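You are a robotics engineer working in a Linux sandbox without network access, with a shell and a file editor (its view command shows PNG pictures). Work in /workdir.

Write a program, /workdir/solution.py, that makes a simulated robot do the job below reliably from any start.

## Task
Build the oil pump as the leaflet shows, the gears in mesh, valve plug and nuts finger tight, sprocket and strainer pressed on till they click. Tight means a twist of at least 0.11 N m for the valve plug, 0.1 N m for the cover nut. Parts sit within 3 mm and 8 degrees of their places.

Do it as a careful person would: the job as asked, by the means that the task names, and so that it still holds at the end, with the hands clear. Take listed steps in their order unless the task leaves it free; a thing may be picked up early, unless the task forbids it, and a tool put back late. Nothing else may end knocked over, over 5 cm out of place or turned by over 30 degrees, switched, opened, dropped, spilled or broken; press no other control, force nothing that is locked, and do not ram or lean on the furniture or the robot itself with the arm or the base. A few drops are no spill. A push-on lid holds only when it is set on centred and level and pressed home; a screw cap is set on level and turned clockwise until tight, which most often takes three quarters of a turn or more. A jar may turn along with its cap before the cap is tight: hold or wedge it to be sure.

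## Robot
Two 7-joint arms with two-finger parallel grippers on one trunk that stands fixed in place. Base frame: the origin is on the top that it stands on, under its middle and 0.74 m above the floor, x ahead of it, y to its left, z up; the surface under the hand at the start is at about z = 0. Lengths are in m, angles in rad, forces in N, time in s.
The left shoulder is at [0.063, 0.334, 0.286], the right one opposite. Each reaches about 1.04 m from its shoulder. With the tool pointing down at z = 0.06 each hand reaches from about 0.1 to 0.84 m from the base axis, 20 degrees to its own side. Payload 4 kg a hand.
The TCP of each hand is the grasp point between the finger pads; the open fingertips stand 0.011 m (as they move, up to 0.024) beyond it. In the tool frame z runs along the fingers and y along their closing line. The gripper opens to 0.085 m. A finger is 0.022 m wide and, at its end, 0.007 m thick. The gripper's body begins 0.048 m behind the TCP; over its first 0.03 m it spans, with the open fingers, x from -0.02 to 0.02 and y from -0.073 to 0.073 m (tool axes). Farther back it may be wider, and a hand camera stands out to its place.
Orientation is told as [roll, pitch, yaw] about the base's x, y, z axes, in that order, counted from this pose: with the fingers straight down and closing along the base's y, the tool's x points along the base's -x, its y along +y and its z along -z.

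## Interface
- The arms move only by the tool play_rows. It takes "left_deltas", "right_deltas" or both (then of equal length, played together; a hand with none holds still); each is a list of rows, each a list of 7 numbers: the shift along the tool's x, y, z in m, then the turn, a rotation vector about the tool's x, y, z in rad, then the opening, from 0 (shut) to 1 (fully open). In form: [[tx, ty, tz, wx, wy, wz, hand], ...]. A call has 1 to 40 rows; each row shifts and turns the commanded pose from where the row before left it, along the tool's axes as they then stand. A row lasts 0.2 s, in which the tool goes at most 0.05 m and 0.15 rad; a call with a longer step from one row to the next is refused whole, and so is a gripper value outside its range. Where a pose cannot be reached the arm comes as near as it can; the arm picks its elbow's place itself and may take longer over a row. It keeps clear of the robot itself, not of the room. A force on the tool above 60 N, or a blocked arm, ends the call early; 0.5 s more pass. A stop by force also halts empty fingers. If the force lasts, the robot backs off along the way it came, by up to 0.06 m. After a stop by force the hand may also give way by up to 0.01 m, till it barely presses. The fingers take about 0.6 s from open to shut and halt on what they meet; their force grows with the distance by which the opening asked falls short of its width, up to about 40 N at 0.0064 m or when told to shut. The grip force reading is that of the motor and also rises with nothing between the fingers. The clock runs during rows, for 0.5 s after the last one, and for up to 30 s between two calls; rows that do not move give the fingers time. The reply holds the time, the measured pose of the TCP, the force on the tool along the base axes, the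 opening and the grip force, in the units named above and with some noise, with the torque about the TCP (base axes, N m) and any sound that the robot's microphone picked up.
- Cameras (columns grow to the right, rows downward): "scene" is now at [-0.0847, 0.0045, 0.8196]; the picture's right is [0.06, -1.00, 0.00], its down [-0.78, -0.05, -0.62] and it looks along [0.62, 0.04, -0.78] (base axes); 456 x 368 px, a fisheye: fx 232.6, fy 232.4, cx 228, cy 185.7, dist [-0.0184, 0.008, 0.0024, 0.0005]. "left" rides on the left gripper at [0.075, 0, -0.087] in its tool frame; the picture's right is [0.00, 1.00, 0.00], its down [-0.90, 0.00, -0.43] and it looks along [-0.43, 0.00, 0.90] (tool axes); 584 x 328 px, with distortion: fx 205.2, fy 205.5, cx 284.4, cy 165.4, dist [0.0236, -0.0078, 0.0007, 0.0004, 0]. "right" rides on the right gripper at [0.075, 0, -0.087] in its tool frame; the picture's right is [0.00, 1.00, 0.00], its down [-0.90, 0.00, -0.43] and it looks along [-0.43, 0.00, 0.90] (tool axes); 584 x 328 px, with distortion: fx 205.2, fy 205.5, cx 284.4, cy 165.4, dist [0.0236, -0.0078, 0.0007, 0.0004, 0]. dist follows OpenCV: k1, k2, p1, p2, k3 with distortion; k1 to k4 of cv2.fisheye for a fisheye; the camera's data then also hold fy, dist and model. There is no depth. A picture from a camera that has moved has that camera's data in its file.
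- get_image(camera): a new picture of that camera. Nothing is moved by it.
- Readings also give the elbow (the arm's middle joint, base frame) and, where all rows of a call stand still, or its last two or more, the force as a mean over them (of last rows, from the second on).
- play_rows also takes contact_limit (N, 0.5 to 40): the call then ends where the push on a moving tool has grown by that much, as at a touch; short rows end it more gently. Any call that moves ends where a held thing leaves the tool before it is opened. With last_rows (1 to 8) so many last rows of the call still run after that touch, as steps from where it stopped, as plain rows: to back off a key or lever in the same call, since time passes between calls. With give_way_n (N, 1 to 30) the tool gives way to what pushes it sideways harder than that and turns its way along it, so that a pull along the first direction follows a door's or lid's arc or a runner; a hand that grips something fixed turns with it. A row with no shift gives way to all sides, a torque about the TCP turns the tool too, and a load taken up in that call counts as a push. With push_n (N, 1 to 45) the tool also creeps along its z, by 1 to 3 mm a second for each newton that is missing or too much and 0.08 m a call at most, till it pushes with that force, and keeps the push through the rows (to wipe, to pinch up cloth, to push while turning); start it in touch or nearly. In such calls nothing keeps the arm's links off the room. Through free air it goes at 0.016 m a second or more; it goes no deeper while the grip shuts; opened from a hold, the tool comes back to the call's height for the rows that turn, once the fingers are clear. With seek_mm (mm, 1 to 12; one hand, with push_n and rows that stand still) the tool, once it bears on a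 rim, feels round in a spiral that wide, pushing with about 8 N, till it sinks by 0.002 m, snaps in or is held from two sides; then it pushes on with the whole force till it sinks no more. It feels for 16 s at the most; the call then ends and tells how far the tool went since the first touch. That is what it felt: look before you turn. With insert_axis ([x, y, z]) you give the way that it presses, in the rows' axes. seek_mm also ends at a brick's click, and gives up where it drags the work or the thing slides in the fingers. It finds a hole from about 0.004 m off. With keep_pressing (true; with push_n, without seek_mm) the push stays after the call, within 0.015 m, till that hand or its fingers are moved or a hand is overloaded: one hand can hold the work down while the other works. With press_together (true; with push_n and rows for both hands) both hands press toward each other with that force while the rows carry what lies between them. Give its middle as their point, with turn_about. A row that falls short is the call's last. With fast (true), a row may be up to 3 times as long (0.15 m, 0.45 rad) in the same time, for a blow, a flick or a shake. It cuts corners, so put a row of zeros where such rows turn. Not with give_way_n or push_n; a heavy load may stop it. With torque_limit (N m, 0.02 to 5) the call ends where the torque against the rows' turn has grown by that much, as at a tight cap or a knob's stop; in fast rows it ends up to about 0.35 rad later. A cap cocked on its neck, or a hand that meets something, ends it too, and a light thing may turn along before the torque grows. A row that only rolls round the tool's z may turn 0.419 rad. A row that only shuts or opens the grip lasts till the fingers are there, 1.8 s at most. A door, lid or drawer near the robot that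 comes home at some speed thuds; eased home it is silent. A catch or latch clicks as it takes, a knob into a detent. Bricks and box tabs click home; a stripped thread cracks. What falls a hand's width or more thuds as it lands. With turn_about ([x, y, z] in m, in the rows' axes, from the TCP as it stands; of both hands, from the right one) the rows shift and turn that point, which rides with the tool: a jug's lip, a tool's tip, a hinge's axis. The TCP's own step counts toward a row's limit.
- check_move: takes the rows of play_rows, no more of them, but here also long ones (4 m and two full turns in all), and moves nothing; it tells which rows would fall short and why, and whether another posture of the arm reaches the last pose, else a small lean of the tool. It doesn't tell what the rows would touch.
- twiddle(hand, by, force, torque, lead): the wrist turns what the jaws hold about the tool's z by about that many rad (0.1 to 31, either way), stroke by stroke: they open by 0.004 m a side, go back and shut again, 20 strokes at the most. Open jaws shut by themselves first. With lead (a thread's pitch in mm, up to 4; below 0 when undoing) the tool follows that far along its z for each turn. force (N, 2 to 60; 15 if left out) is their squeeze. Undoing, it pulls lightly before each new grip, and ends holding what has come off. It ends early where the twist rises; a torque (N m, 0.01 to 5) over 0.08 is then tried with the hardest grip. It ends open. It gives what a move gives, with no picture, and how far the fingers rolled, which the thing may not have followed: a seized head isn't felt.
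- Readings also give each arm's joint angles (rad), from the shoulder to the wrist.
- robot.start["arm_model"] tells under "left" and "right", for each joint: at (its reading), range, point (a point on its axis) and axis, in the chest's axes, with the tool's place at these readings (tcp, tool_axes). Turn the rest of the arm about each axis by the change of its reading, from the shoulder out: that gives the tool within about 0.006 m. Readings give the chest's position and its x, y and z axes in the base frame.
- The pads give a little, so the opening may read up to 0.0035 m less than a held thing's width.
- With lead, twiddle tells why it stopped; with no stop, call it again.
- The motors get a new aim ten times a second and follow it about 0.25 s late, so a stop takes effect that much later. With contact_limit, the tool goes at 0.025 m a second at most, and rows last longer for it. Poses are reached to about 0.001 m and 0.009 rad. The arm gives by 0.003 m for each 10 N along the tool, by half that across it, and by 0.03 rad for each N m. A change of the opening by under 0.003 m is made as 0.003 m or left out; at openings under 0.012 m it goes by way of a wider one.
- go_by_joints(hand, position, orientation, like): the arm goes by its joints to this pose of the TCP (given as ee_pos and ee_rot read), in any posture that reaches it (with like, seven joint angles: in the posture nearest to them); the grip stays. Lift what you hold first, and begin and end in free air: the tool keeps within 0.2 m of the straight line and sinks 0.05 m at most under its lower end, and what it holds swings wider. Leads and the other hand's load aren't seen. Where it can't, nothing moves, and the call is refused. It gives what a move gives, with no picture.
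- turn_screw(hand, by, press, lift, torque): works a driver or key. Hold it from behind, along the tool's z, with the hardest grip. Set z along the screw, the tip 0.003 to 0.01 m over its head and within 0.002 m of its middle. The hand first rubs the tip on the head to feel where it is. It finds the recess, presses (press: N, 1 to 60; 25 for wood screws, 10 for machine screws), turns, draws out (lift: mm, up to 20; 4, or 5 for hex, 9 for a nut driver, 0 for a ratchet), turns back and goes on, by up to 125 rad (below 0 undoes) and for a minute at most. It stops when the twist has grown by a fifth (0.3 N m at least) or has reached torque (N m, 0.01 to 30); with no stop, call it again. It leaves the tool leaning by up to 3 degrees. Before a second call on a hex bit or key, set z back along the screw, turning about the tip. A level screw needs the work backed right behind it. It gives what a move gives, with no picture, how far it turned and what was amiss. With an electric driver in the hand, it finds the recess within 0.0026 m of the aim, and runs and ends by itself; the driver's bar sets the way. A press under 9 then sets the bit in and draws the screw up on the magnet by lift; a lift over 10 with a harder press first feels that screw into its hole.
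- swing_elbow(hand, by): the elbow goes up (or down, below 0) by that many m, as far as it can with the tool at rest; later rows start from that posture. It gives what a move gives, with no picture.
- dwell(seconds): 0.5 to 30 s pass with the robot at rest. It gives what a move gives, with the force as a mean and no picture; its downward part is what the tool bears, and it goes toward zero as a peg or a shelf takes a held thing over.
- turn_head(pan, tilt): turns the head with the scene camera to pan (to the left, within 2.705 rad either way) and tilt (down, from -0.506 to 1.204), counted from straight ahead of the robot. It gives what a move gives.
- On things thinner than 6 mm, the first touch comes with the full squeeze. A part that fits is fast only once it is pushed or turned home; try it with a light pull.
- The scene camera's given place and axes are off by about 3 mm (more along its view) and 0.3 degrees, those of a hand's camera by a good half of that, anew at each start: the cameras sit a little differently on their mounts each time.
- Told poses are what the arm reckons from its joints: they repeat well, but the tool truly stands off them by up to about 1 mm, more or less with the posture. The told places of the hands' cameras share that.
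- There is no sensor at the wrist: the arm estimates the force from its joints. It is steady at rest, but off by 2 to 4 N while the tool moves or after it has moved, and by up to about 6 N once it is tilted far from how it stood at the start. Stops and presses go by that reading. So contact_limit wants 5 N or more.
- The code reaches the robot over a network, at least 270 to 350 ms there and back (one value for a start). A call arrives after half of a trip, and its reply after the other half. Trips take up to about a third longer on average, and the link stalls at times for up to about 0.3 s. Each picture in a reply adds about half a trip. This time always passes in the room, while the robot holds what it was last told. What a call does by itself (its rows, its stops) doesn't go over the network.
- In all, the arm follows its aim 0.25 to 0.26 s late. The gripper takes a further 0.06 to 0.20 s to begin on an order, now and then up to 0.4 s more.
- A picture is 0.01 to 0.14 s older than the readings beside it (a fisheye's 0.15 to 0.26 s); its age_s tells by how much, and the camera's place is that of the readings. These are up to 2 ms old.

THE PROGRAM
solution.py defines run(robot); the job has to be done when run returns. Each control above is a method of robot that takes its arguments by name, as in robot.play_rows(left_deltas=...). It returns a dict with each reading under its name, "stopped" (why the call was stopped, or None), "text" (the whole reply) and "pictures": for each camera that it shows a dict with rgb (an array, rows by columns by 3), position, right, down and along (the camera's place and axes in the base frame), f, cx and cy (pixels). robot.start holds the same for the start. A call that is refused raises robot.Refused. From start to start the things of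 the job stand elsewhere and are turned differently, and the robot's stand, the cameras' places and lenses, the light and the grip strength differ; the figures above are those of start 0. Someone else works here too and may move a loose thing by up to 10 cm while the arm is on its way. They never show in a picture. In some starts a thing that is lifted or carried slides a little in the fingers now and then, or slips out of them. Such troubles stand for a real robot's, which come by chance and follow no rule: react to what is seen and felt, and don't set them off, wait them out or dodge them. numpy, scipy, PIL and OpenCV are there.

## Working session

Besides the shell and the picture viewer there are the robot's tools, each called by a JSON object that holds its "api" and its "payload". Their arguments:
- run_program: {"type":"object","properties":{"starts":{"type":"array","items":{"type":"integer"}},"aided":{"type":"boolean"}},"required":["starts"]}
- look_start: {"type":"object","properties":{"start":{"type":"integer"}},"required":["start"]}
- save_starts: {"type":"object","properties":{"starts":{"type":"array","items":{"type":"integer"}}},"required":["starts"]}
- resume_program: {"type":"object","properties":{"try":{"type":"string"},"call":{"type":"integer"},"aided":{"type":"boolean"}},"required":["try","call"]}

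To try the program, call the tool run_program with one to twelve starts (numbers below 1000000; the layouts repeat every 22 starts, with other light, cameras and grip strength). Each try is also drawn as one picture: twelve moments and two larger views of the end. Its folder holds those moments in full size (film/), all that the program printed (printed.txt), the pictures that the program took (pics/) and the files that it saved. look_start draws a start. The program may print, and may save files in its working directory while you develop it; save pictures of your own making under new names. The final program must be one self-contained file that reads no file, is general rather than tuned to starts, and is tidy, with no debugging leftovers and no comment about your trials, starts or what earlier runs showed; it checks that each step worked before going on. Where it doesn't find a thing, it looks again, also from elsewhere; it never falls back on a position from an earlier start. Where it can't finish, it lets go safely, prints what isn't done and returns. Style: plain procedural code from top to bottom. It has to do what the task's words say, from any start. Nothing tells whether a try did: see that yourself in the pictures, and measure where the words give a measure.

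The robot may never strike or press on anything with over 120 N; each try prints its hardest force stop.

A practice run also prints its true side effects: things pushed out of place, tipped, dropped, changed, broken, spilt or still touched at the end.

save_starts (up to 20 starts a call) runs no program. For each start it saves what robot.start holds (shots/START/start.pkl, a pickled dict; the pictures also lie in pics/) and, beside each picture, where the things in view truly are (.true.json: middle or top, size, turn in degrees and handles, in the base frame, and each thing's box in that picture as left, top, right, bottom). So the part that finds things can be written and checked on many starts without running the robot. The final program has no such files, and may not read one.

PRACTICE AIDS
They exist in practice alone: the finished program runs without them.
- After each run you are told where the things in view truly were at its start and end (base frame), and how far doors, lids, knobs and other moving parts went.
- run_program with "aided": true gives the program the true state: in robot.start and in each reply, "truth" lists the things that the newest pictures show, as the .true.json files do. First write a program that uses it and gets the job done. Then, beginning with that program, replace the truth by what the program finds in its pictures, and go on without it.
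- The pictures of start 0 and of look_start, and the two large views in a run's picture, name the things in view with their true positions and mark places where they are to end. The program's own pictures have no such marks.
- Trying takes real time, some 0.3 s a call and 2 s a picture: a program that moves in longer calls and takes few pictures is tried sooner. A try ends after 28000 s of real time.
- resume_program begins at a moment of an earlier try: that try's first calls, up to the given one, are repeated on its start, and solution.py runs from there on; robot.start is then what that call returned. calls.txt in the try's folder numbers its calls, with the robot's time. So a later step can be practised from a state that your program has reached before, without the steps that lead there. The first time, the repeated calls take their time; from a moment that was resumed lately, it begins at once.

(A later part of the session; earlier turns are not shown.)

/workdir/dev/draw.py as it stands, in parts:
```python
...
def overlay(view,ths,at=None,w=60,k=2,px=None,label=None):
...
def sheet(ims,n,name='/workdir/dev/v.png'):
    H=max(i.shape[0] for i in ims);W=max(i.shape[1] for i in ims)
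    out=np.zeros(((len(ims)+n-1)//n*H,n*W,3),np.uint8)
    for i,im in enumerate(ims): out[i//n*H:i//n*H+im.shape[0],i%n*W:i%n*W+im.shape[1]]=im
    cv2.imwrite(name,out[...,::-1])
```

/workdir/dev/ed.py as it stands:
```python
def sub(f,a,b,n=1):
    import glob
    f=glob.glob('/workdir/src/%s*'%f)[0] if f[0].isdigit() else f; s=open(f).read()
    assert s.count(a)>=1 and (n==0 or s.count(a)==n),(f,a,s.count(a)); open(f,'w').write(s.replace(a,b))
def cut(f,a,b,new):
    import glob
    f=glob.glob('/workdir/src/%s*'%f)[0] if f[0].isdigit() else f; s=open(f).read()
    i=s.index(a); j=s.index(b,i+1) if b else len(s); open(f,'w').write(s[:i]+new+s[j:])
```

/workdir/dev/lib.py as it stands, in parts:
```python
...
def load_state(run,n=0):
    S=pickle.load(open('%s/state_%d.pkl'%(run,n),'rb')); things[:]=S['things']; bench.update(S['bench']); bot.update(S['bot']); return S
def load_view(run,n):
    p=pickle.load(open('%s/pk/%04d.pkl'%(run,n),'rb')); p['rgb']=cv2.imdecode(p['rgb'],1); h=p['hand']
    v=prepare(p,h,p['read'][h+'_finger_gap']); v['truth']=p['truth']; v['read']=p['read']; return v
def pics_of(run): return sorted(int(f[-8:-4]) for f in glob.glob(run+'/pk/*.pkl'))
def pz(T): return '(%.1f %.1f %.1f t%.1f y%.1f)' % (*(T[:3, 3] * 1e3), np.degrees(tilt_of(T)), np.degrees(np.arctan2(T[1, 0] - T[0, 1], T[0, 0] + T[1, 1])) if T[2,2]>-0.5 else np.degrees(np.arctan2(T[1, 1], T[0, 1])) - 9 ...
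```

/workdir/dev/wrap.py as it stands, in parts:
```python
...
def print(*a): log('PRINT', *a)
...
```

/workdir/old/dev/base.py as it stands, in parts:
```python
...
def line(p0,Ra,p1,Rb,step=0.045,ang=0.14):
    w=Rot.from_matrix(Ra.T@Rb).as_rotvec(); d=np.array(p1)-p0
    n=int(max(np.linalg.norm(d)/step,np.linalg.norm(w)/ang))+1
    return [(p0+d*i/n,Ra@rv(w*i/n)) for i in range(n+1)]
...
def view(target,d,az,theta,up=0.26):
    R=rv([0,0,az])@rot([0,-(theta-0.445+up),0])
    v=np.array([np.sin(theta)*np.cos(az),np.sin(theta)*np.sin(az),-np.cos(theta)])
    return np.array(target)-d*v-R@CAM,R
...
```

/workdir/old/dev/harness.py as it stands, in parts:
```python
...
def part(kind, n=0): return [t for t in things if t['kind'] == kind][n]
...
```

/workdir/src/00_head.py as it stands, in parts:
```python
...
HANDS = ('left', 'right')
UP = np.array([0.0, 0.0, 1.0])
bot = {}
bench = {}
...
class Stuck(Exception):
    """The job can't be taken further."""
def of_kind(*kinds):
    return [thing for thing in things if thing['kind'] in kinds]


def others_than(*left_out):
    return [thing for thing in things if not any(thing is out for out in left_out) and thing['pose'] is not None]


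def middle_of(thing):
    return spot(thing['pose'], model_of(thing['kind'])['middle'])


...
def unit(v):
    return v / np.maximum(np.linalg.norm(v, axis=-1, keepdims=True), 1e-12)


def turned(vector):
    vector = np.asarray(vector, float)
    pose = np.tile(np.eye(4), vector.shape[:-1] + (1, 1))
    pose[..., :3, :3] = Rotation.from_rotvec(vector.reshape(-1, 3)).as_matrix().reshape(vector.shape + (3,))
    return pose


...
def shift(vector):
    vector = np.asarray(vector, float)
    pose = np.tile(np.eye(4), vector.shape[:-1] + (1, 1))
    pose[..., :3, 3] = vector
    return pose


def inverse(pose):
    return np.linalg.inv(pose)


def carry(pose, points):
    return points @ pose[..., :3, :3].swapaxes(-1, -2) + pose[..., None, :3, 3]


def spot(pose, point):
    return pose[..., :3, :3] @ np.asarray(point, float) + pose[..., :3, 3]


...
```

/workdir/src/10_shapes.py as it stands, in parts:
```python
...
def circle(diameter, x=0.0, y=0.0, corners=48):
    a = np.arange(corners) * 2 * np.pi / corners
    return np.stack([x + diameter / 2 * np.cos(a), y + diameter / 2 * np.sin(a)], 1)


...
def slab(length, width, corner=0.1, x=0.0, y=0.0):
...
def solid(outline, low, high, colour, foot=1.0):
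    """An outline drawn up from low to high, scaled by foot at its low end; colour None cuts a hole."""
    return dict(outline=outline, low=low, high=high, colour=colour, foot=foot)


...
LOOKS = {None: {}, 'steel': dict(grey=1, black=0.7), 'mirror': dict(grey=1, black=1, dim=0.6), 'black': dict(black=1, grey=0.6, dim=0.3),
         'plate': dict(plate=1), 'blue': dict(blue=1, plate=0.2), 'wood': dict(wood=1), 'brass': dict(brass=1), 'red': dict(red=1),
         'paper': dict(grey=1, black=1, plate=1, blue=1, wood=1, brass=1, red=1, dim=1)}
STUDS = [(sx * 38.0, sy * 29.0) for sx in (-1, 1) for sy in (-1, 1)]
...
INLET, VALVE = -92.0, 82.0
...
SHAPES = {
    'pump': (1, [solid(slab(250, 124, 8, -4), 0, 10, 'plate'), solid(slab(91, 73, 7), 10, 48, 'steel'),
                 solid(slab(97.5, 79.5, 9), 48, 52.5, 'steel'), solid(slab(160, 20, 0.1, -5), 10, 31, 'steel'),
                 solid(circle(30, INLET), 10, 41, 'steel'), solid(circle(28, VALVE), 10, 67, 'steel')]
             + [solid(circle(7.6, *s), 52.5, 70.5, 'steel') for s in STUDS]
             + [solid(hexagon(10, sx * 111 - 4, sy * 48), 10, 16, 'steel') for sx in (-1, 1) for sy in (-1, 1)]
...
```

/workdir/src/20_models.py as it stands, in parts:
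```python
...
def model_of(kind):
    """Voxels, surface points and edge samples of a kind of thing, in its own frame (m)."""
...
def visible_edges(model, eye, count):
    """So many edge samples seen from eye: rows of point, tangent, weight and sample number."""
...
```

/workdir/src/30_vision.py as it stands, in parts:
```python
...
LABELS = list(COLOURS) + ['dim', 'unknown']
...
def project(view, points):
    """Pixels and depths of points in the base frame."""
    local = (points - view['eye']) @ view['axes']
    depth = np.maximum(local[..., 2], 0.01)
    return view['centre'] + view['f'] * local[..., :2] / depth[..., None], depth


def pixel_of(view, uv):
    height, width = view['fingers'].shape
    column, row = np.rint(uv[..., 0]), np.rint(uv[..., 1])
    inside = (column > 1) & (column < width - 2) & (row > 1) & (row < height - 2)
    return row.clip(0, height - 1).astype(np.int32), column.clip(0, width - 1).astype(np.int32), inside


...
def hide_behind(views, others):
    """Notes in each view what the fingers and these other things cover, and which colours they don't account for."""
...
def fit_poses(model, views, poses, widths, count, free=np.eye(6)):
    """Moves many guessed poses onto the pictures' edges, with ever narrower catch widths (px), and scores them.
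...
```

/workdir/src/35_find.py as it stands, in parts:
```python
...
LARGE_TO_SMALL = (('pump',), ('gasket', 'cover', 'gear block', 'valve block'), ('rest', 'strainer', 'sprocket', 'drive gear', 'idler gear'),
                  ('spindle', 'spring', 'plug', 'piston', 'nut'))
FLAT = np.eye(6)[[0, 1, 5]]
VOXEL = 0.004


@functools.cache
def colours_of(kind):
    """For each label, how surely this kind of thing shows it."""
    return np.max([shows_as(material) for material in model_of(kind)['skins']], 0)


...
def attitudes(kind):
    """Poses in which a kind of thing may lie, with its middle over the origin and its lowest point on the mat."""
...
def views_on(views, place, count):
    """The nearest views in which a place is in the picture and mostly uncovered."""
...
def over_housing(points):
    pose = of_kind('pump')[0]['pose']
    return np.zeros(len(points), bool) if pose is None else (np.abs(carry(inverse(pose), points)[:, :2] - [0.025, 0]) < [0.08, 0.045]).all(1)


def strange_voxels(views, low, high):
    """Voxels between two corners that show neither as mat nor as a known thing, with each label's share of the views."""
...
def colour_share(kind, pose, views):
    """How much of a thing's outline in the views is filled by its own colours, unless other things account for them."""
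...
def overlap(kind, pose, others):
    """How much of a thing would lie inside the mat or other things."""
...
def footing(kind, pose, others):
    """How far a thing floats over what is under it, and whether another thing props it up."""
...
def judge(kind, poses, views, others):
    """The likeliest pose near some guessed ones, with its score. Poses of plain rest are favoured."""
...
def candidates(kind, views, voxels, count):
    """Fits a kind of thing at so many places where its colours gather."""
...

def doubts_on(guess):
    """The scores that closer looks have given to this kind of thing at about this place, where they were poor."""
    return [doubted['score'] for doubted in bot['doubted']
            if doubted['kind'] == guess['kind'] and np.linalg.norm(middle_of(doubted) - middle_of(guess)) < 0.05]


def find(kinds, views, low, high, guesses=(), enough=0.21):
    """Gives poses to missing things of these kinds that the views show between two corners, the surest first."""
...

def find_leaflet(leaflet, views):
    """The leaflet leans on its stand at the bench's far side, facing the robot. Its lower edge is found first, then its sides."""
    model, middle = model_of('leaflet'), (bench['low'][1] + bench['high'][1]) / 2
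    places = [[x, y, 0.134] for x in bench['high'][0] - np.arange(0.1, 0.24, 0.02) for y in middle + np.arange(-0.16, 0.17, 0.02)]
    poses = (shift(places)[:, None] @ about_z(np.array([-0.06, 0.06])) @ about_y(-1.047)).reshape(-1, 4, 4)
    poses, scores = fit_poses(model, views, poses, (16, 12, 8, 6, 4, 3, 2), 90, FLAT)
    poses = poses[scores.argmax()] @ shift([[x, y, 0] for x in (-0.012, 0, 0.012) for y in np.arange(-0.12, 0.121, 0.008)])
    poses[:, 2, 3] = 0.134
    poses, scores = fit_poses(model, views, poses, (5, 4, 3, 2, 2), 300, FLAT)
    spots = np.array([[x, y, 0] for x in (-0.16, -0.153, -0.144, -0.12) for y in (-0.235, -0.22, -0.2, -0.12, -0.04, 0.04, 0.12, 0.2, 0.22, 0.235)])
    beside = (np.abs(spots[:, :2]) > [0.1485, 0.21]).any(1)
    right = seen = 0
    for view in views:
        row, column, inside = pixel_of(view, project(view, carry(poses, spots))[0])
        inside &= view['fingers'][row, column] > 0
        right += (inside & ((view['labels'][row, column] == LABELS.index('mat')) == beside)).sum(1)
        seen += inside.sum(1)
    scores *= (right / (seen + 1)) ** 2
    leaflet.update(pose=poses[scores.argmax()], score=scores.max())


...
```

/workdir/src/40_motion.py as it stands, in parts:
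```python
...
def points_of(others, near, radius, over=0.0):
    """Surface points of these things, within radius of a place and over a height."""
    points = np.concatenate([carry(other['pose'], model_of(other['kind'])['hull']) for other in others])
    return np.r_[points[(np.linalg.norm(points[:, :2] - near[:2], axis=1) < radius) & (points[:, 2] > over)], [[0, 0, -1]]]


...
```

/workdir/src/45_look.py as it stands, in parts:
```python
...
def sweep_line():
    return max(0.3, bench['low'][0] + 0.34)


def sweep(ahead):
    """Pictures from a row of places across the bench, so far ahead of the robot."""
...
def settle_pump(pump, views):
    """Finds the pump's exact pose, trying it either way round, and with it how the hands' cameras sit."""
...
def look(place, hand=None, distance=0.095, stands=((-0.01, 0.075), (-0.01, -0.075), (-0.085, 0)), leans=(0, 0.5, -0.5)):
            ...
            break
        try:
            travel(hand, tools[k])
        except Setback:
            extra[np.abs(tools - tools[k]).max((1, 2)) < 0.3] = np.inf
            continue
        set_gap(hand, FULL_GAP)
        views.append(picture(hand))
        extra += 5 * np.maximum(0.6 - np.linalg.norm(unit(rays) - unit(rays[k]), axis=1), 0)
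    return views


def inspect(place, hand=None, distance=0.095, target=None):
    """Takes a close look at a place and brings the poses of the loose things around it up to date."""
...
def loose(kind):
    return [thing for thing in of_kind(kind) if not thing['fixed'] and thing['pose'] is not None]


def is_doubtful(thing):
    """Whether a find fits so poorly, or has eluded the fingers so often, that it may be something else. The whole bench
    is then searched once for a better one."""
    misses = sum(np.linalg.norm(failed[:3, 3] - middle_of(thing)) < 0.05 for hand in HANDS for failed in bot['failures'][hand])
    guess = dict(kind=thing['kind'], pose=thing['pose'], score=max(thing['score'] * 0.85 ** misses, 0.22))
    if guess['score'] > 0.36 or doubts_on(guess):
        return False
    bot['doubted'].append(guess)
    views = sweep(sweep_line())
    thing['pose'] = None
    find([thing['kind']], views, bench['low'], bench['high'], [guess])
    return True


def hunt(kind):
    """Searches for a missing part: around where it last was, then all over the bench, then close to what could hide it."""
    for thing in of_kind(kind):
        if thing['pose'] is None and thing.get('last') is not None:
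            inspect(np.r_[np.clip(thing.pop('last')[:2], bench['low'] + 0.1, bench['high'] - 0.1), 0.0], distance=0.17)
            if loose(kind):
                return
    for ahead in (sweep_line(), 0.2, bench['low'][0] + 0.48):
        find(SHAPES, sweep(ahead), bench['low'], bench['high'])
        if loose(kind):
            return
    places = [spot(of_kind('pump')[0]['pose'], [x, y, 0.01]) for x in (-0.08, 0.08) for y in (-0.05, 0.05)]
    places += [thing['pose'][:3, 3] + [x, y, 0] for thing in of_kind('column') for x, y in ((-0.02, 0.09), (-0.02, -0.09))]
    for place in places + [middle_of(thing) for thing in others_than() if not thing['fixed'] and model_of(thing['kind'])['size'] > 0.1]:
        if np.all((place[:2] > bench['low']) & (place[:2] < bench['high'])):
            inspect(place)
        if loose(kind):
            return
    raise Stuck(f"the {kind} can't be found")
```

View /workdir/dev/v.png

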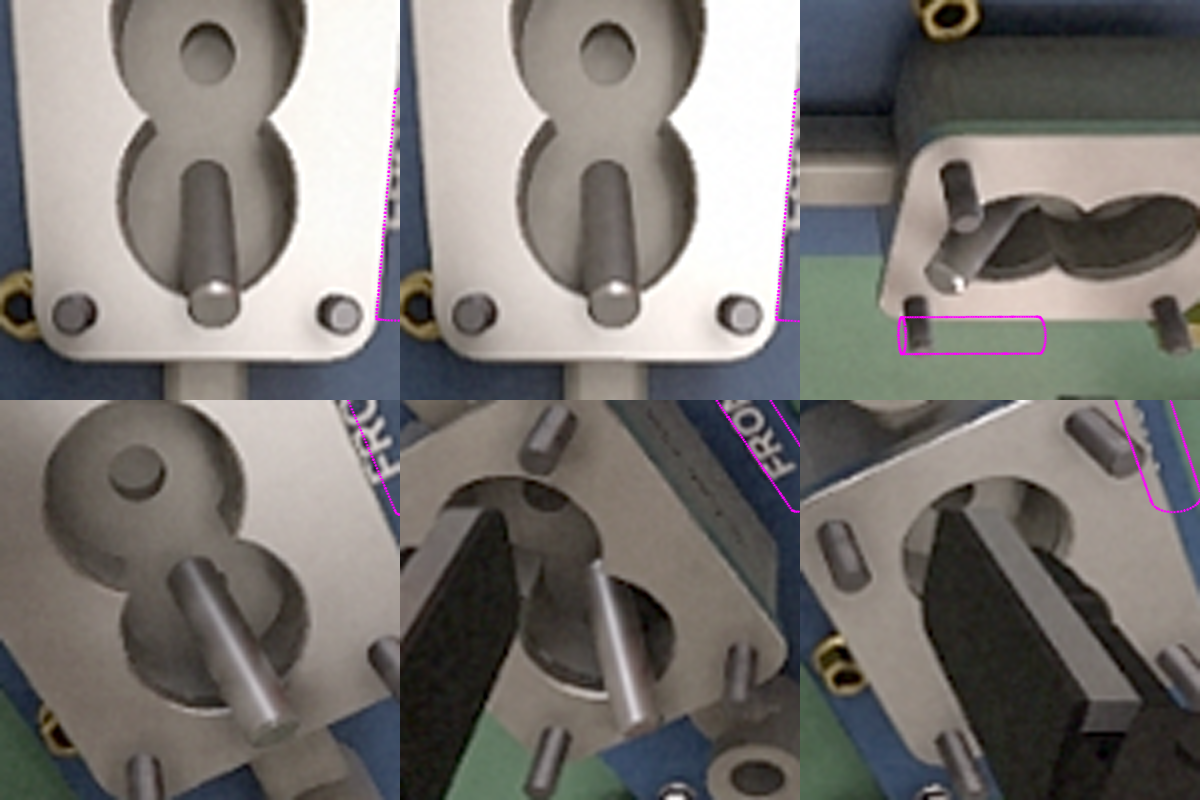

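```bash
cd /workdir && for r in runs/01[6-9]_* runs/02*; do [ -f $r/log.txt ] && grep -B1 'slipped out' $r/log.txt | paste - - - | sed -E 's/ +/ /g' | awk -v r=$(basename $r) '{print r, $0}' | sed -E 's/F \[.*PRINT Trying again://; s/slipped out of the fingers.*//; s/\{.*\}//' | cut -c1-150; done; ls -d runs/01[6-9]_* runs/02* | wc -l
```

```text
018_start0  450 1084.9 . play_r l 4r [ 0. 0.1 -40. ] (259.2 -126.1 129.6 t179.5 y-266.2) gap 0.0  the nut 
018_start0  750 1854.0 . play_r l 4r [ 0. 0.1 -40. ] (257.9 -125.7 128.1 t179.9 y74.7) gap 0.0  the nut 
018_start5  484 1255.3 . play_r l 4r [ -1. -1.7 -40. ] (258.2 -124.0 128.2 t177.1 y-171.7) gap 0.0  the nut 
018_start5  642 1592.3 . play_r l 4r [ -2.4 0.9 -39.9] (259.2 -125.2 129.7 t176.4 y-229.5) gap 0.0  the nut 
018_start5  719 1749.8 . go_by_ l (339.9 -109.0 129.1 t179.8 y-200.8) gap 0.0  the nut 
018_start5  741 1791.7 . go_by_ l (437.0 -198.4 131.0 t162.5 y-246.4) gap 0.0  the nut 
018_start7  461 1083.8 . play_r l 4r [ 0.1 0.1 -40. ] (209.0 -75.3 128.4 t179.7 y63.6) gap 0.0  the nut 
018_start7  548 1286.6 . play_r l 4r [ 0.2 0.4 -40. ] (209.0 -73.9 130.7 t179.6 y25.4) gap 0.0  the nut 
018_start7  741 1841.6 . play_r r 4r [ -0.2 0.2 -40. ] (208.3 -73.5 126.0 t179.9 y-128.4) gap 0.0  the nut 
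019_start5  99 238.2 . go_by_ r (320.1 -122.3 144.7 t179.7 y-163.8) gap 0.0  the idler gear 
019_start5  793 2281.9 . play_r r 3r [ 54.5 -7. -31.6] (404.5 200.5 132.9 t119.9 y-53.9) gap 0.0  the strainer 
023_start11  626 1993.5 . go_by_ r (396.1 -378.3 136.1 t179.7 y-198.5) gap 0.0  the sprocket 
023_start9  92 209.5 . play_r l 3r [ 0. -0. -62.3] (200.1 -66.8 135.5 t179.7 y-184.0) gap 0.0  the idler gear 
023_start9  182 358.0 . play_r r 3r [ -0. -0. -61.4] (469.5 -469.5 136.4 t179.9 y-207.5) gap 0.0  the piston 
023_start9  398 856.9 . play_r r 2r [-0.2 0.2 31.8] (287.0 -162.1 116.3 t178.9 y-90.0) gap 0.0  the cover 
023_start9  533 1412.8 . go_by_ r (351.3 -151.9 129.9 t179.4 y-191.5) gap 0.0  the nut 
024_start13  351 809.3 . go_by_ l (286.3 -162.3 141.7 t179.7 y-269.8) gap 0.0  the cover 
024_start16  250 509.2 . play_r l 5r [ 0. 0. -119.4] (135.4 -0.1 82.3 t179.7 y-239.3) gap 0.0  the plug 
024_start16  351 741.7 . go_by_ l (223.4 -168.1 145.4 t179.7 y-234.7) gap 0.0  the plug 
024_start16  378 800.5 . play_r r 4r [-24.8 -10.3 -29.6] (71.1 -171.9 72.4 t137.8 y13.1) gap 0.0  the plug 
024_start16  645 1605.7 . go_by_ l (158.3 -37.7 319.2 t179.8 y84.4) gap 0.0  the nut 
024_start17  102 264.8 . go_by_ r (413.8 167.5 153.6 t133.5 y-228.9) gap 0.0  the spindle 
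024_start7  720 2481.7 . go_by_ r (398.3 -46.1 162.3 t154.3 y-40.9) gap 0.0  the strainer 
025_start16  251 519.6 . go_by_ l (205.6 -142.5 341.2 t179.4 y-247.8) gap 0.0  the plug 
025_start16  348 806.0 . play_r r 4r [ 0. 0.2 -88.9] (494.8 -438.3 144.0 t179.9 y-122.7) gap 0.0  the cover 
025_start16  491 1232.8 . go_by_ l (331.5 -184.5 141.0 t179.6 y-267.0) gap 0.0  the nut 
025_start16  935 2606.6 . go_by_ r (417.8 193.8 195.7 t131.5 y-71.8) gap 0.0  the strainer 
025_start21  120 263.8 . play_r l 3r [ -0. -0. -62.2] (353.6 222.1 177.7 t179.9 y-199.3) gap 0.0  the drive gear 
025_start21  396 863.2 . go_by_ r (398.6 -349.7 130.4 t179.7 y-185.2) gap 0.0  the nut 
027_start112  246 511.0 . play_r r 3r [ 0. 0. -62.4] (319.6 50.4 133.7 t179.8 y-160.4) gap 0.0  the plug 
027_start116  63 188.5 . play_r l 3r [ 0.1 0. 61. ]  (286.7 -146.5 133.3 t179.9 y86.6) gap 0.0  the spindle 
45
```

```bash
cd /workdir && cat > dev/t26.py <<'EOF'
exec(open('/workdir/dev/lib.py').read())
ims=[]
for run in ('/workdir/runs/027_start115','/workdir/runs/027_start111'):
    S=load_state(run); P=of_kind('pump')[0]
    V=[load_view(run,n) for n in pics_of(run)[1:] if n<=S['calls']]
    x,y=np.meshgrid(np.arange(-140,140,0.5),np.arange(70,-70,-0.5))
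    pts=carry(P['pose'],np.stack([x,y,0*x+10],-1).reshape(-1,3)/1000)
    for v in sorted(V,key=lambda v:np.linalg.norm(v['eye']-spot(P['pose'],[0,-0.07,0.1])))[:2]+sorted(V,key=lambda v:np.linalg.norm(v['eye']-spot(P['pose'],[0,0.1,0.1])))[:1]:
        uv=project(v,pts)[0].reshape(x.shape+(2,)).astype(np.float32)
        im=cv2.remap(v['rgb'],uv[...,0],uv[...,1],cv2.INTER_CUBIC); im=(255*(im/255.)**0.7).astype(np.uint8)
        for k in range(-140,140,20): cv2.line(im,((k+140)*2,0),((k+140)*2,6 if k else 20),(255,255,0))
        for k in range(-60,70,20): cv2.line(im,(0,(70-k)*2),(6 if k else 20,(70-k)*2),(255,255,0))
        ims.append(im)
sheet(ims,3)
EOF
python3 dev/t26.py
```

```text
(no output)
```

View /workdir/dev/v.png

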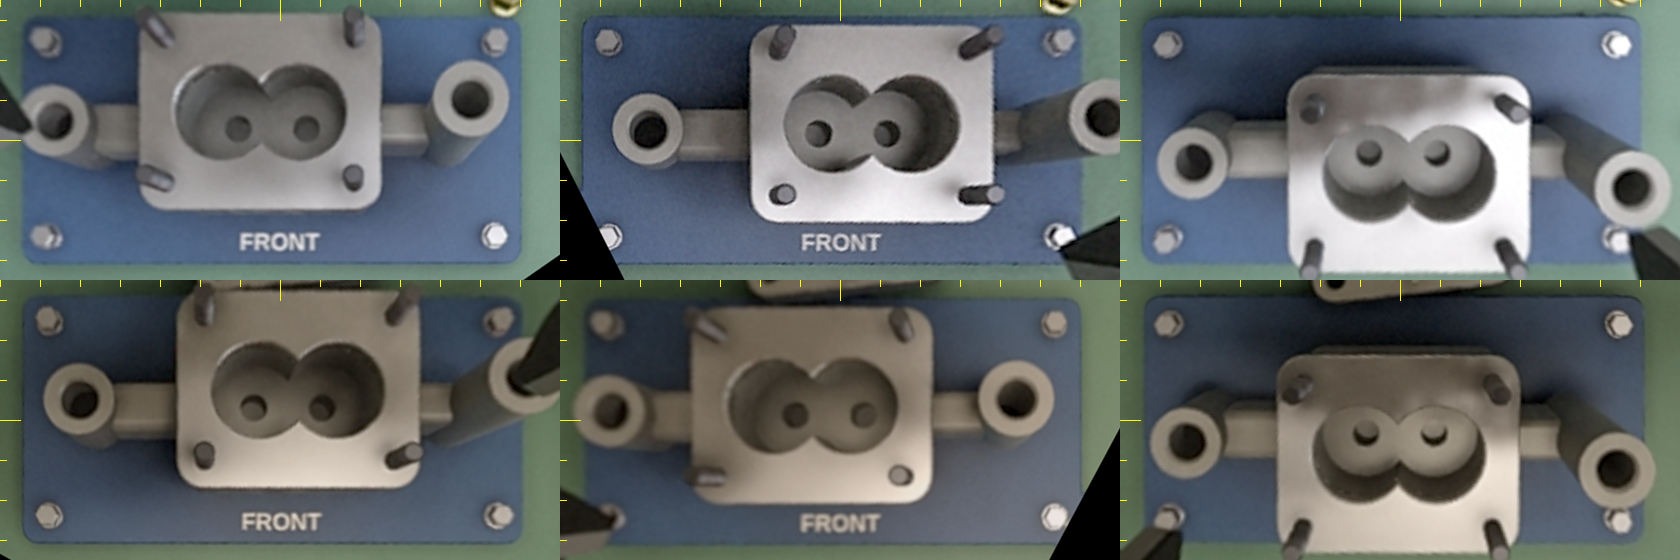

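```bash
cd /workdir && python3 - <<'EOF'
exec(open('/workdir/dev/ed.py').read())
sub('10',"""'red': dict(red=1),
         'paper'""","""'red': dict(red=1),
         'print': dict(plate=1, grey=1, black=0.7), 'paper'""")
sub('10',"""solid(circle(28, VALVE), 10, 67, 'steel')]""","""solid(circle(28, VALVE), 10, 67, 'steel'), solid(slab(42, 11, y=-51), 9, 10, 'print')]""")
sub('35','''def doubts_on(guess):''','''def new_edges(view, others):
    """A view in which the edges that these things account for count for little."""
    known = np.zeros(view['fingers'].shape, np.uint8)
    for other in others:
        points = visible_edges(model_of(other['kind']), spot(inverse(other['pose']), view['eye']), 6000)[:, :3]
        known[pixel_of(view, project(view, carry(other['pose'], points))[0])[:2]] = 1
    points = view['points'].copy()
    points[cv2.dilate(known, np.ones((3, 3), np.uint8))[pixel_of(view, points)[:2]] > 0, 2] *= 0.2
    return dict(view, points=points)


def candidates_on_housing(kind, views):
    """Fits a kind of thing all over the housing's top by its edges alone, since colours don't tell steel from steel."""
    model, pump = model_of(kind), of_kind('pump')[0]
    under = [other for other in others_than() if over_housing(middle_of(other)[None])[0]]
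    points = carry(inverse(pump['pose']), points_of(under, pump['pose'][:3, 3], 0.14))
    ground = np.zeros((100, 100))
    np.maximum.at(ground, tuple(np.int32(points[:, :2].T / 0.003 + 50)), points[:, 2])
    step = 0.12 * model['size']
    places = [[x, y, 0] for x in np.arange(-0.042, 0.043, step) for y in np.arange(-0.033, 0.034, step)]
    poses = (shift(places)[:, None] @ attitudes(kind)).reshape(-1, 4, 4)
    points = carry(poses, model['bulk'][:80])
    poses[:, 2, 3] += (ndimage.grey_erosion(ground, 3)[tuple(np.int32(points[..., :2] / 0.003 + 50).transpose(2, 0, 1))] - points[..., 2]).max(1)
    hide_behind(views, others_than())
    fresh, poses = [new_edges(view, under) for view in views], pump['pose'] @ poses
    for widths, count in (((4, 3), 1500), ((3, 2.5, 2, 1.5), 30)):
        poses, scores = fit_poses(model, fresh, poses, widths, 60)
        poses = poses[np.argsort(-scores)[:count]]
    return [judge(kind, poses[k:k + 10], views, others_than()) for k in (0, 10, 20)]


def doubts_on(guess):''')
EOF
cat > dev/t25.py <<'EOF'
exec(open('/workdir/dev/lib.py').read())
run='/workdir/runs/027_start116'
S=load_state(run); P=of_kind('pump')[0]; bot['mount']={h:np.zeros(6) for h in HANDS}
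for t in things:
    if t['kind'] not in ('column','leaflet','pump'): t['pose']=None
V=[load_view(run,n) for n in pics_of(run)[1:] if n<=S['calls']]
settle_pump(P,V); find(SHAPES,V,bench['low'],bench['high'])
sp=of_kind('spindle')[0]
ims=[]
for nums in ([66,69,71],[139,141,143]):
    sp['pose']=None
    nums=[n for n in nums if n in pics_of(run)]
    W=[load_view(run,n) for n in nums]
    place=np.array([0.2867,-0.1465,0]); reach=0.19
    hide_behind(W,others_than())
    vox=strange_voxels(W,place[:2]-reach,place[:2]+reach)
    for g in candidates('spindle',W,vox,5): print(nums,pz(g['pose']),'%.2f'%g['score'],np.round(middle_of(g),3),overlap('spindle',g['pose'],others_than()))
    t=time.time(); G=candidates_on_housing('spindle',W); print('%.1fs'%(time.time()-t))
    for g in G: print('top',pz(g['pose']),'%.2f'%g['score'],np.round(middle_of(g),3),overlap('spindle',g['pose'],others_than()),footing('spindle',g['pose'],others_than()))
    find(SHAPES,W,place[:2]-reach,place[:2]+reach,G)
    print('->',None if sp['pose'] is None else pz(sp['pose']),[t for t in W[-1]['truth'] if 'spindle' in t['name']])
    ims+=[overlay(v,[t for t in (sp,) if t['pose'] is not None],place+[0,0,0.04],50,px=400) for v in W[:3]]
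sheet(ims,3)
EOF
python3 dev/t25.py
```

```text
[66, 69, 71] (261.4 -107.1 10.4 t14.9 y8.8) 0.14 [ 0.267 -0.107  0.032] 0.0
[66, 69, 71] (338.1 -126.8 26.9 t89.6 y-44.3) 0.32 [ 0.338 -0.149  0.027] 0.0
[66, 69, 71] (338.0 -126.8 26.4 t89.9 y1.0) 0.28 [ 0.338 -0.149  0.026] 0.0
[66, 69, 71] (340.3 -173.4 26.9 t89.8 y-0.7) 0.23 [ 0.34  -0.151  0.027] 0.0
[66, 69, 71] (224.0 -126.3 9.7 t89.3 y-26.7) 0.22 [ 0.224 -0.104  0.01 ] 0.145
1.7s
top (278.4 -156.6 24.8 t41.3 y-80.3) 0.30 [ 0.277 -0.142  0.042] 0.075 (np.float64(-0.007), np.True_)
top (278.2 -156.5 24.4 t40.8 y-96.7) 0.28 [ 0.277 -0.142  0.041] 0.0775 (np.float64(-0.007), np.True_)
top (286.2 -151.3 30.4 t41.8 y-74.1) 0.25 [ 0.287 -0.136  0.047] 0.0 (np.float64(-0.001), np.True_)
-> (338.1 -126.8 26.9 t89.6 y-44.3) [{'name': 'idler spindle', 'centre': [0.286, -0.139, 0.047], 'size': [0.012, 0.012, 0.045], 'yaw': 174.0, 'tilt': 38, 'foot_top_z': [0.025, 0.069]}]
[139, 141, 143] (301.7 -246.7 25.6 t61.9 y66.6) 0.15 [ 0.3   -0.227  0.036] 0.0975
[139, 141, 143] (343.8 -171.5 4.5 t21.0 y4.8) 0.21 [ 0.339 -0.165  0.025] 0.0825
[139, 141, 143] (337.6 -121.0 17.5 t58.8 y-6.2) 0.25 [ 0.335 -0.14   0.029] 0.03
[139, 141, 143] (343.8 -131.5 6.4 t48.2 y26.5) 0.27 [ 0.338 -0.147  0.021] 0.0675
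[139, 141, 143] (402.0 -348.0 22.1 t89.9 y-179.0) 0.16 [ 0.38  -0.348  0.022] 0.0
1.8s
top (281.9 -154.3 32.4 t60.2 y-120.1) 0.26 [ 0.286 -0.135  0.043] 0.105 (np.float64(-0.007), np.True_)
top (277.1 -157.0 37.1 t47.6 y-109.2) 0.23 [ 0.278 -0.141  0.052] 0.0 (np.float64(0.003999999999999999), np.True_)
top (283.8 -152.6 30.2 t54.7 y-78.5) 0.26 [ 0.287 -0.135  0.043] 0.1125 (np.float64(-0.007), np.True_)
-> (343.8 -131.5 6.4 t48.2 y26.5) [{'name': 'idler spindle', 'centre': [0.286, -0.139, 0.047], 'size': [0.012, 0.012, 0.045], 'yaw': 174.0, 'tilt': 38, 'foot_top_z': [0.025, 0.069]}]
```

View /workdir/dev/v.png

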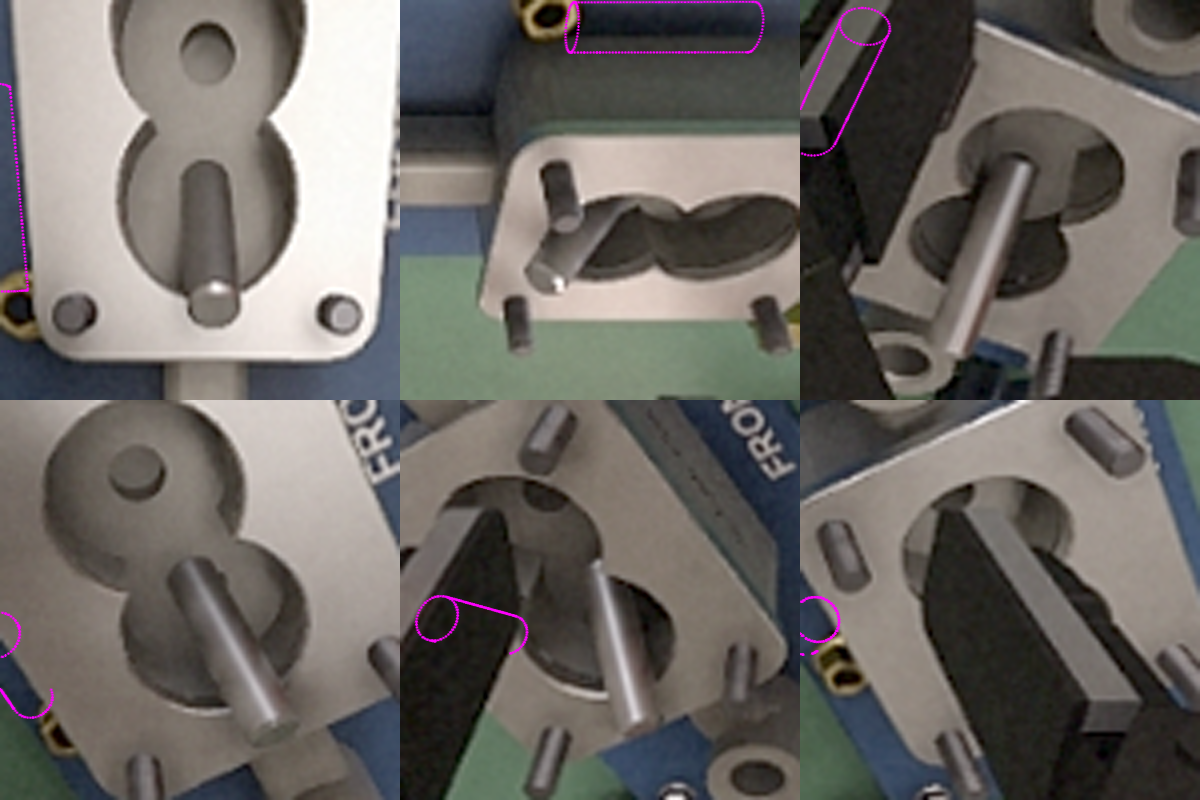

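```bash
cd /workdir && python3 - <<'EOF'
exec(open('/workdir/dev/ed.py').read())
cut('35','def new_edges(','def find_leaflet(','''def new_edges(view, others):
    """A view in which the edges that these things account for count for little, and their colours for nothing."""
    known = np.zeros(view['fingers'].shape, np.uint8)
    for other in others:
        points = visible_edges(model_of(other['kind']), spot(inverse(other['pose']), view['eye']), 6000)[:, :3]
        known[pixel_of(view, project(view, carry(other['pose'], points))[0])[:2]] = 1
    points = view['points'].copy()
    points[cv2.dilate(known, np.ones((3, 3), np.uint8))[pixel_of(view, points)[:2]] > 0, 2] *= 0.2
    return dict(view, points=points, fresh=view['labels'])


def candidates_on_housing(kind, views):
    """Fits a kind of thing all over the housing's top by its edges alone, since colours don't tell steel from steel."""
    model, pump = model_of(kind), of_kind('pump')[0]
    under = [other for other in others_than() if over_housing(middle_of(other)[None])[0]]
    views = [new_edges(view, under) for view in views_on(views, spot(pump['pose'], 0.06 * UP), 4)]
    if len(views) < 2:
        return []
    points = carry(inverse(pump['pose']), points_of(under, pump['pose'][:3, 3], 0.14))
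    ground = np.zeros((100, 100))
    np.maximum.at(ground, tuple(np.int32(points[:, :2].T / 0.003 + 50)), points[:, 2])
    step = 0.12 * model['size']
    places = [[x, y, 0] for x in np.arange(-0.042, 0.043, step) for y in np.arange(-0.033, 0.034, step)]
    poses = (shift(places)[:, None] @ attitudes(kind)).reshape(-1, 4, 4)
    points = carry(poses, model['bulk'][:80])
    poses[:, 2, 3] += (ndimage.grey_erosion(ground, 3)[tuple(np.int32(points[..., :2] / 0.003 + 50).transpose(2, 0, 1))] - points[..., 2]).max(1)
    poses = pump['pose'] @ poses
    for widths, count in (((4, 3), 1500), ((3, 2.5, 2, 1.5), 30)):
        poses, scores = fit_poses(model, views, poses, widths, 60)
        poses = poses[np.argsort(-scores)[:count]]
    return [judge(kind, poses[k:k + 10], views, others_than()) for k in (0, 10, 20)]


def doubts_on(guess):
    """The scores that closer looks have given to this kind of thing at about this place, where they were poor."""
    return [doubted['score'] for doubted in bot['doubted'] if doubted['kind'] == guess['kind']
            and np.linalg.norm(middle_of(doubted) - middle_of(guess)) < 0.015 + 0.3 * model_of(guess['kind'])['size']]


def trust_in(guess):
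    return min([guess['score']] + doubts_on(guess))


def find(kinds, views, low, high, guesses=(), enough=0.21):
    """Gives poses to missing things of these kinds that the views show between two corners, the surest first."""
    for group in LARGE_TO_SMALL:
        wanted = [thing for thing in of_kind(*group) if thing['pose'] is None and thing['kind'] in kinds]
        if not wanted:
            continue
        hide_behind(views, others_than())
        voxels = strange_voxels(views, np.maximum(low, bench['low']), np.minimum(high, bench['high']))
        count = int((2 * len(wanted) + 3) * np.clip(np.prod(np.subtract(high, low)) / 0.1, 0.6, 1))
        found = [guess for kind in dict.fromkeys(thing['kind'] for thing in wanted) for guess in candidates(kind, views, voxels, count)]
        for thing in wanted:
            if 'in_hand' in thing and colours_of(thing['kind'])[LABELS.index('grey')]:
                found += [guess for guess in candidates_on_housing(thing['kind'], views) if np.all((low < middle_of(guess)[:2]) & (middle_of(guess)[:2] < high))]
        for guess in sorted(found + list(guesses), key=trust_in, reverse=True):
            thing = next((thing for thing in wanted if thing['kind'] == guess['kind'] and thing['pose'] is None), None)
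            if thing and guess['score'] > enough and overlap(guess['kind'], guess['pose'], others_than()) < 0.2:
                thing.update(guess)


''')
cut('45','def hunt(kind):',None,'''def searches(kind):
    """Looks for a missing part, a step at a time: around where it last was, on the housing if it has been carried,
    all over the bench, and close to what could hide it."""
    pump = of_kind('pump')[0]['pose']
    for thing in of_kind(kind):
        if thing['pose'] is None and thing.get('last') is not None:
            yield inspect(np.r_[np.clip(thing.pop('last')[:2], bench['low'] + 0.1, bench['high'] - 0.1), 0.0], distance=0.17)
        if thing['pose'] is None and 'in_hand' in thing:
            yield inspect(spot(pump, 0.055 * UP))
    for ahead in (sweep_line(), 0.2, bench['low'][0] + 0.48):
        yield find(SHAPES, sweep(ahead), bench['low'], bench['high'])
    places = [spot(pump, [x, y, 0.01]) for x in (-0.08, 0.08) for y in (-0.05, 0.05)]
    places += [thing['pose'][:3, 3] + [x, y, 0] for thing in of_kind('column') for x, y in ((-0.02, 0.09), (-0.02, -0.09))]
    for place in places + [middle_of(thing) for thing in others_than() if not thing['fixed'] and model_of(thing['kind'])['size'] > 0.1]:
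        if np.all((place[:2] > bench['low']) & (place[:2] < bench['high'])):
            yield inspect(place)


def hunt(kind):
    """Finds a missing part. One that fits poorly even from close by is only taken if no better one turns up."""
    poor = []
    for _ in searches(kind):
        for thing in loose(kind):
            if thing['pose'] is not None and thing['score'] < 0.45 and not doubts_on(thing):
                inspect(middle_of(thing), target=thing)
        if any(trust_in(thing) > GOOD_FIT for thing in loose(kind)):
            return
        for thing in loose(kind):
            poor.append(dict(kind=kind, pose=thing['pose'], score=trust_in(thing)))
            bot['doubted'].append(poor[-1])
            thing['pose'] = None
    if not poor:
        raise Stuck(f"the {kind} can't be found")
    next(thing for thing in of_kind(kind) if thing['pose'] is None).update(max(poor, key=trust_in))
''')
sub('45',"if guess['score'] > 0.36 or","if guess['score'] > GOOD_FIT or")
sub('35',"VOXEL = 0.004\n","VOXEL = 0.004\nGOOD_FIT = 0.36\n")
sub('45',"""np.linalg.norm(unit(rays) - unit(rays[k]), axis=1), 0)
""","""np.linalg.norm(unit(rays) - unit(rays[k]), axis=1), 0)
        extra[np.linalg.norm(unit(rays) - unit(rays[k]), axis=1) < 0.1] = np.inf
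""")
EOF
sed -i "s/G=candidates_on_housing/hide_behind(W,others_than()); G=candidates_on_housing/" dev/t25.py; python3 dev/t25.py | cut -c1-150; cat dev/mk.py; grep -h "is_doubtful.*True" runs/02[4-7]*/log.txt | cut -c1-120; ls dev
```

```text
[66, 69, 71] (261.4 -107.1 10.4 t14.9 y8.8) 0.14 [ 0.267 -0.107  0.032] 0.0
[66, 69, 71] (338.1 -126.8 26.9 t89.6 y-44.3) 0.32 [ 0.338 -0.149  0.027] 0.0
[66, 69, 71] (338.0 -126.8 26.4 t89.9 y1.0) 0.28 [ 0.338 -0.149  0.026] 0.0
[66, 69, 71] (340.3 -173.4 26.9 t89.8 y-0.7) 0.23 [ 0.34  -0.151  0.027] 0.0
[66, 69, 71] (224.0 -126.3 9.7 t89.3 y-26.7) 0.22 [ 0.224 -0.104  0.01 ] 0.145
1.6s
top (284.2 -137.6 22.3 t15.0 y-68.0) 0.39 [ 0.285 -0.132  0.044] 0.0825 (np.float64(-0.007), np.True_)
top (278.5 -156.4 24.5 t40.6 y-95.3) 0.33 [ 0.277 -0.142  0.042] 0.0775 (np.float64(-0.007), np.True_)
top (280.8 -164.1 34.8 t41.8 y-57.6) 0.29 [ 0.279 -0.149  0.052] 0.0 (np.float64(0.002000000000000001), np.True_)
-> (284.2 -137.6 22.3 t15.0 y-68.0) [{'name': 'idler spindle', 'centre': [0.286, -0.139, 0.047], 'size': [0.012, 0.012, 0.045], 'yaw': 174.0, 'tilt': 
[139, 141, 143] (301.7 -246.7 25.6 t61.9 y66.6) 0.15 [ 0.3   -0.227  0.036] 0.0975
[139, 141, 143] (343.8 -171.5 4.5 t21.0 y4.8) 0.21 [ 0.339 -0.165  0.025] 0.0825
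[139, 141, 143] (337.6 -121.0 17.5 t58.8 y-6.2) 0.25 [ 0.335 -0.14   0.029] 0.03
[139, 141, 143] (343.8 -131.5 6.4 t48.2 y26.5) 0.27 [ 0.338 -0.147  0.021] 0.0675
[139, 141, 143] (402.0 -348.0 22.1 t89.9 y-179.0) 0.16 [ 0.38  -0.348  0.022] 0.0
1.2s
top (284.8 -231.4 42.1 t89.9 y-103.9) 0.30 [ 0.286 -0.209  0.042] 0.19 (np.float64(-0.007), np.True_)
top (275.8 -160.5 36.6 t51.4 y-109.7) 0.29 [ 0.278 -0.143  0.051] 0.005 (np.float64(-0.007), np.True_)
top (287.4 -148.9 25.6 t28.4 y-81.6) 0.27 [ 0.283 -0.139  0.045] 0.0 (np.float64(-0.002), np.True_)
-> (284.8 -231.4 42.1 t89.9 y-103.9) [{'name': 'idler spindle', 'centre': [0.286, -0.139, 0.047], 'size': [0.012, 0.012, 0.045], 'yaw': 174.0, 'tilt':
# python3 dev/mk.py [final] [resume=runs/x/state_3.pkl] [upto=N] [extra=file]
import sys,glob,base64,zlib,pickle
a=dict((x.split('=')+[''])[:2] for x in sys.argv[1:])
s=''.join(open(f).read() for f in sorted(glob.glob('/workdir/src/*.py')))
if 'final' not in a:
    r=base64.b64encode(zlib.compress(open(a['resume'],'rb').read())).decode() if 'resume' in a else ''
    if r: print('resume call',pickle.load(open(a['resume'],'rb'))['calls'])
    s+='\nRESUME=%r\nUPTO=%s\n'%(r,a.get('upto',0))+open('/workdir/dev/draw.py').read()+open('/workdir/dev/wrap.py').read()
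    if 'extra' in a: s+=open(a['extra']).read()
open('/workdir/solution.py','w').write(s); compile(s,'solution.py','exec')
 642 1562.2    < is_doubtful nut(416.9 -297.0 10.0 t180.0 y7.3) s0.53 = True [3.7s]
 159  337.1    < is_doubtful drive gear(329.5 172.5 14.6 t82.0 y29.6) s0.42 = True [3.8s]
 454 1483.5    < is_doubtful nut(353.3 -377.2 5.6 t0.0 y33.3) s0.29 = True [3.7s]
 592 1908.3    < is_doubtful strainer(501.6 205.0 7.9 t71.9 y5.6) s0.60 = True [3.6s]
 174  399.3    < is_doubtful spindle(295.0 -52.3 12.6 t25.0 y-2.8) s0.25 = True [3.3s]
cam.py
cams.pkl
colours.pkl
crops.py
dims.py
dims2.py
draw.py
ed.py
elbow.pkl
found_0.pkl
found_1.pkl
found_14.pkl
found_15.pkl
found_2.pkl
found_20.pkl
found_5.pkl
found_6.pkl
found_7.pkl
found_8.pkl
found_9.pkl
fs.py
grips.pkl
leaf_005.png
leaf_007.png
leaf_010.png
leaf_012.png
leaf_014.png
leaf_017.png
leaf_021.png
leaf_023.png
leaf_025.png
leaf_028.png
leaf_030.png
lib.py
mk.py
mkseed.py
mont.py
o0.txt
o1.txt
o15.txt
scenes0.png
scenes1.png
seed_0.pkl
seed_1.pkl
seed_14.pkl
seed_15.pkl
seed_2.pkl
seed_20.pkl
seed_5.pkl
seed_6.pkl
seed_7.pkl
seed_8.pkl
seed_9.pkl
slides.pkl
sum.py
t1.py
t10.py
t11.py
t12.py
t13.py
t14.py
t2.py
t20.py
t21.py
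t22.py
t23.py
t24.py
t25.py
t26.py
t3.py
t4.py
t5.py
t6.py
t7.py
t8.py
t8.sh
t9.py
truth.py
v.png
v2.png
wrap.py
x1.py
x_swing.py
x_undo.py
```

```bash
cd /workdir && cat > dev/t25.py <<'EOF'
exec(open('/workdir/dev/lib.py').read())
run='/workdir/runs/027_start116'
S=load_state(run); P=of_kind('pump')[0]; bot['mount']={h:np.zeros(6) for h in HANDS}
for t in things:
    if t['kind'] not in ('column','leaflet','pump'): t['pose']=None
V=[load_view(run,n) for n in pics_of(run)[1:] if n<=S['calls']]
settle_pump(P,V); find(SHAPES,V,bench['low'],bench['high'])
sp=of_kind('spindle')[0]
ims=[]
T=shift([0.286,-0.139,0.047])@turned([-np.radians(38),0,0])@shift([0,0,-0.0224])
for nums in ([66,69,71],[139,141,143]):
    sp['pose']=None
    W=[load_view(run,n) for n in nums]
    hide_behind(W,others_than())
    F=[new_edges(v,[P]) for v in W]
    for U in (W,F):
        p,s=fit_poses(model_of('spindle'),U,T[None],(2,1.5,1,1),250); print(pz(p[0]),s,[np.round(fit_poses(model_of('spindle'),[u],p,(1,),250,np.eye(6)[5:])[1],2) for u in U])
    g=judge('spindle',p,F,others_than()); print(pz(g['pose']),g['score'],colour_share('spindle',p[0],F),overlap('spindle',p[0],others_than()),footing('spindle',p[0],others_than()))
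    sp['pose']=p[0]
    for v in F:
        im=overlay(v,[sp],T[:3,3]+[0,0.01,0.02],50,px=500)
        c=project(v,T[:3,3]+[0,0.01,0.02])[0]; o=np.array([int(c[0])-50,int(c[1])-50])
        for u,w,st in v['points']:
            q=(np.array([u,w])-o+0.5)*5
            if 0<q.min() and q.max()<500: cv2.circle(im,(int(q[0]),int(q[1])),1,(0,255,0) if st>0.21 else (255,255,0),-1)
        ims.append(im)
sheet(ims,3)
EOF
python3 dev/t25.py
```

```text
(286.6 -152.4 29.7 t37.7 y4.4) [0.5743] [array([0.67]), array([0.58]), array([0.45])]
(286.5 -151.5 29.9 t36.4 y4.7) [0.4801] [array([0.62]), array([0.47]), array([0.36])]
(286.6 -151.5 30.0 t36.4 y7.8) 0.4562489806984154 0.9568602011028219 0.0 (np.float64(0.001), np.True_)
(286.8 -152.1 30.5 t38.8 y-7.5) [0.427] [array([0.54]), array([0.35]), array([0.])]
(287.2 -152.0 30.4 t39.3 y-3.5) [0.3146] [array([0.4]), array([0.26]), array([0.])]
(287.2 -152.0 30.4 t39.3 y-7.2) 0.30446163424957895 0.9506126995915336 0.0 (np.float64(0.001), np.True_)
```

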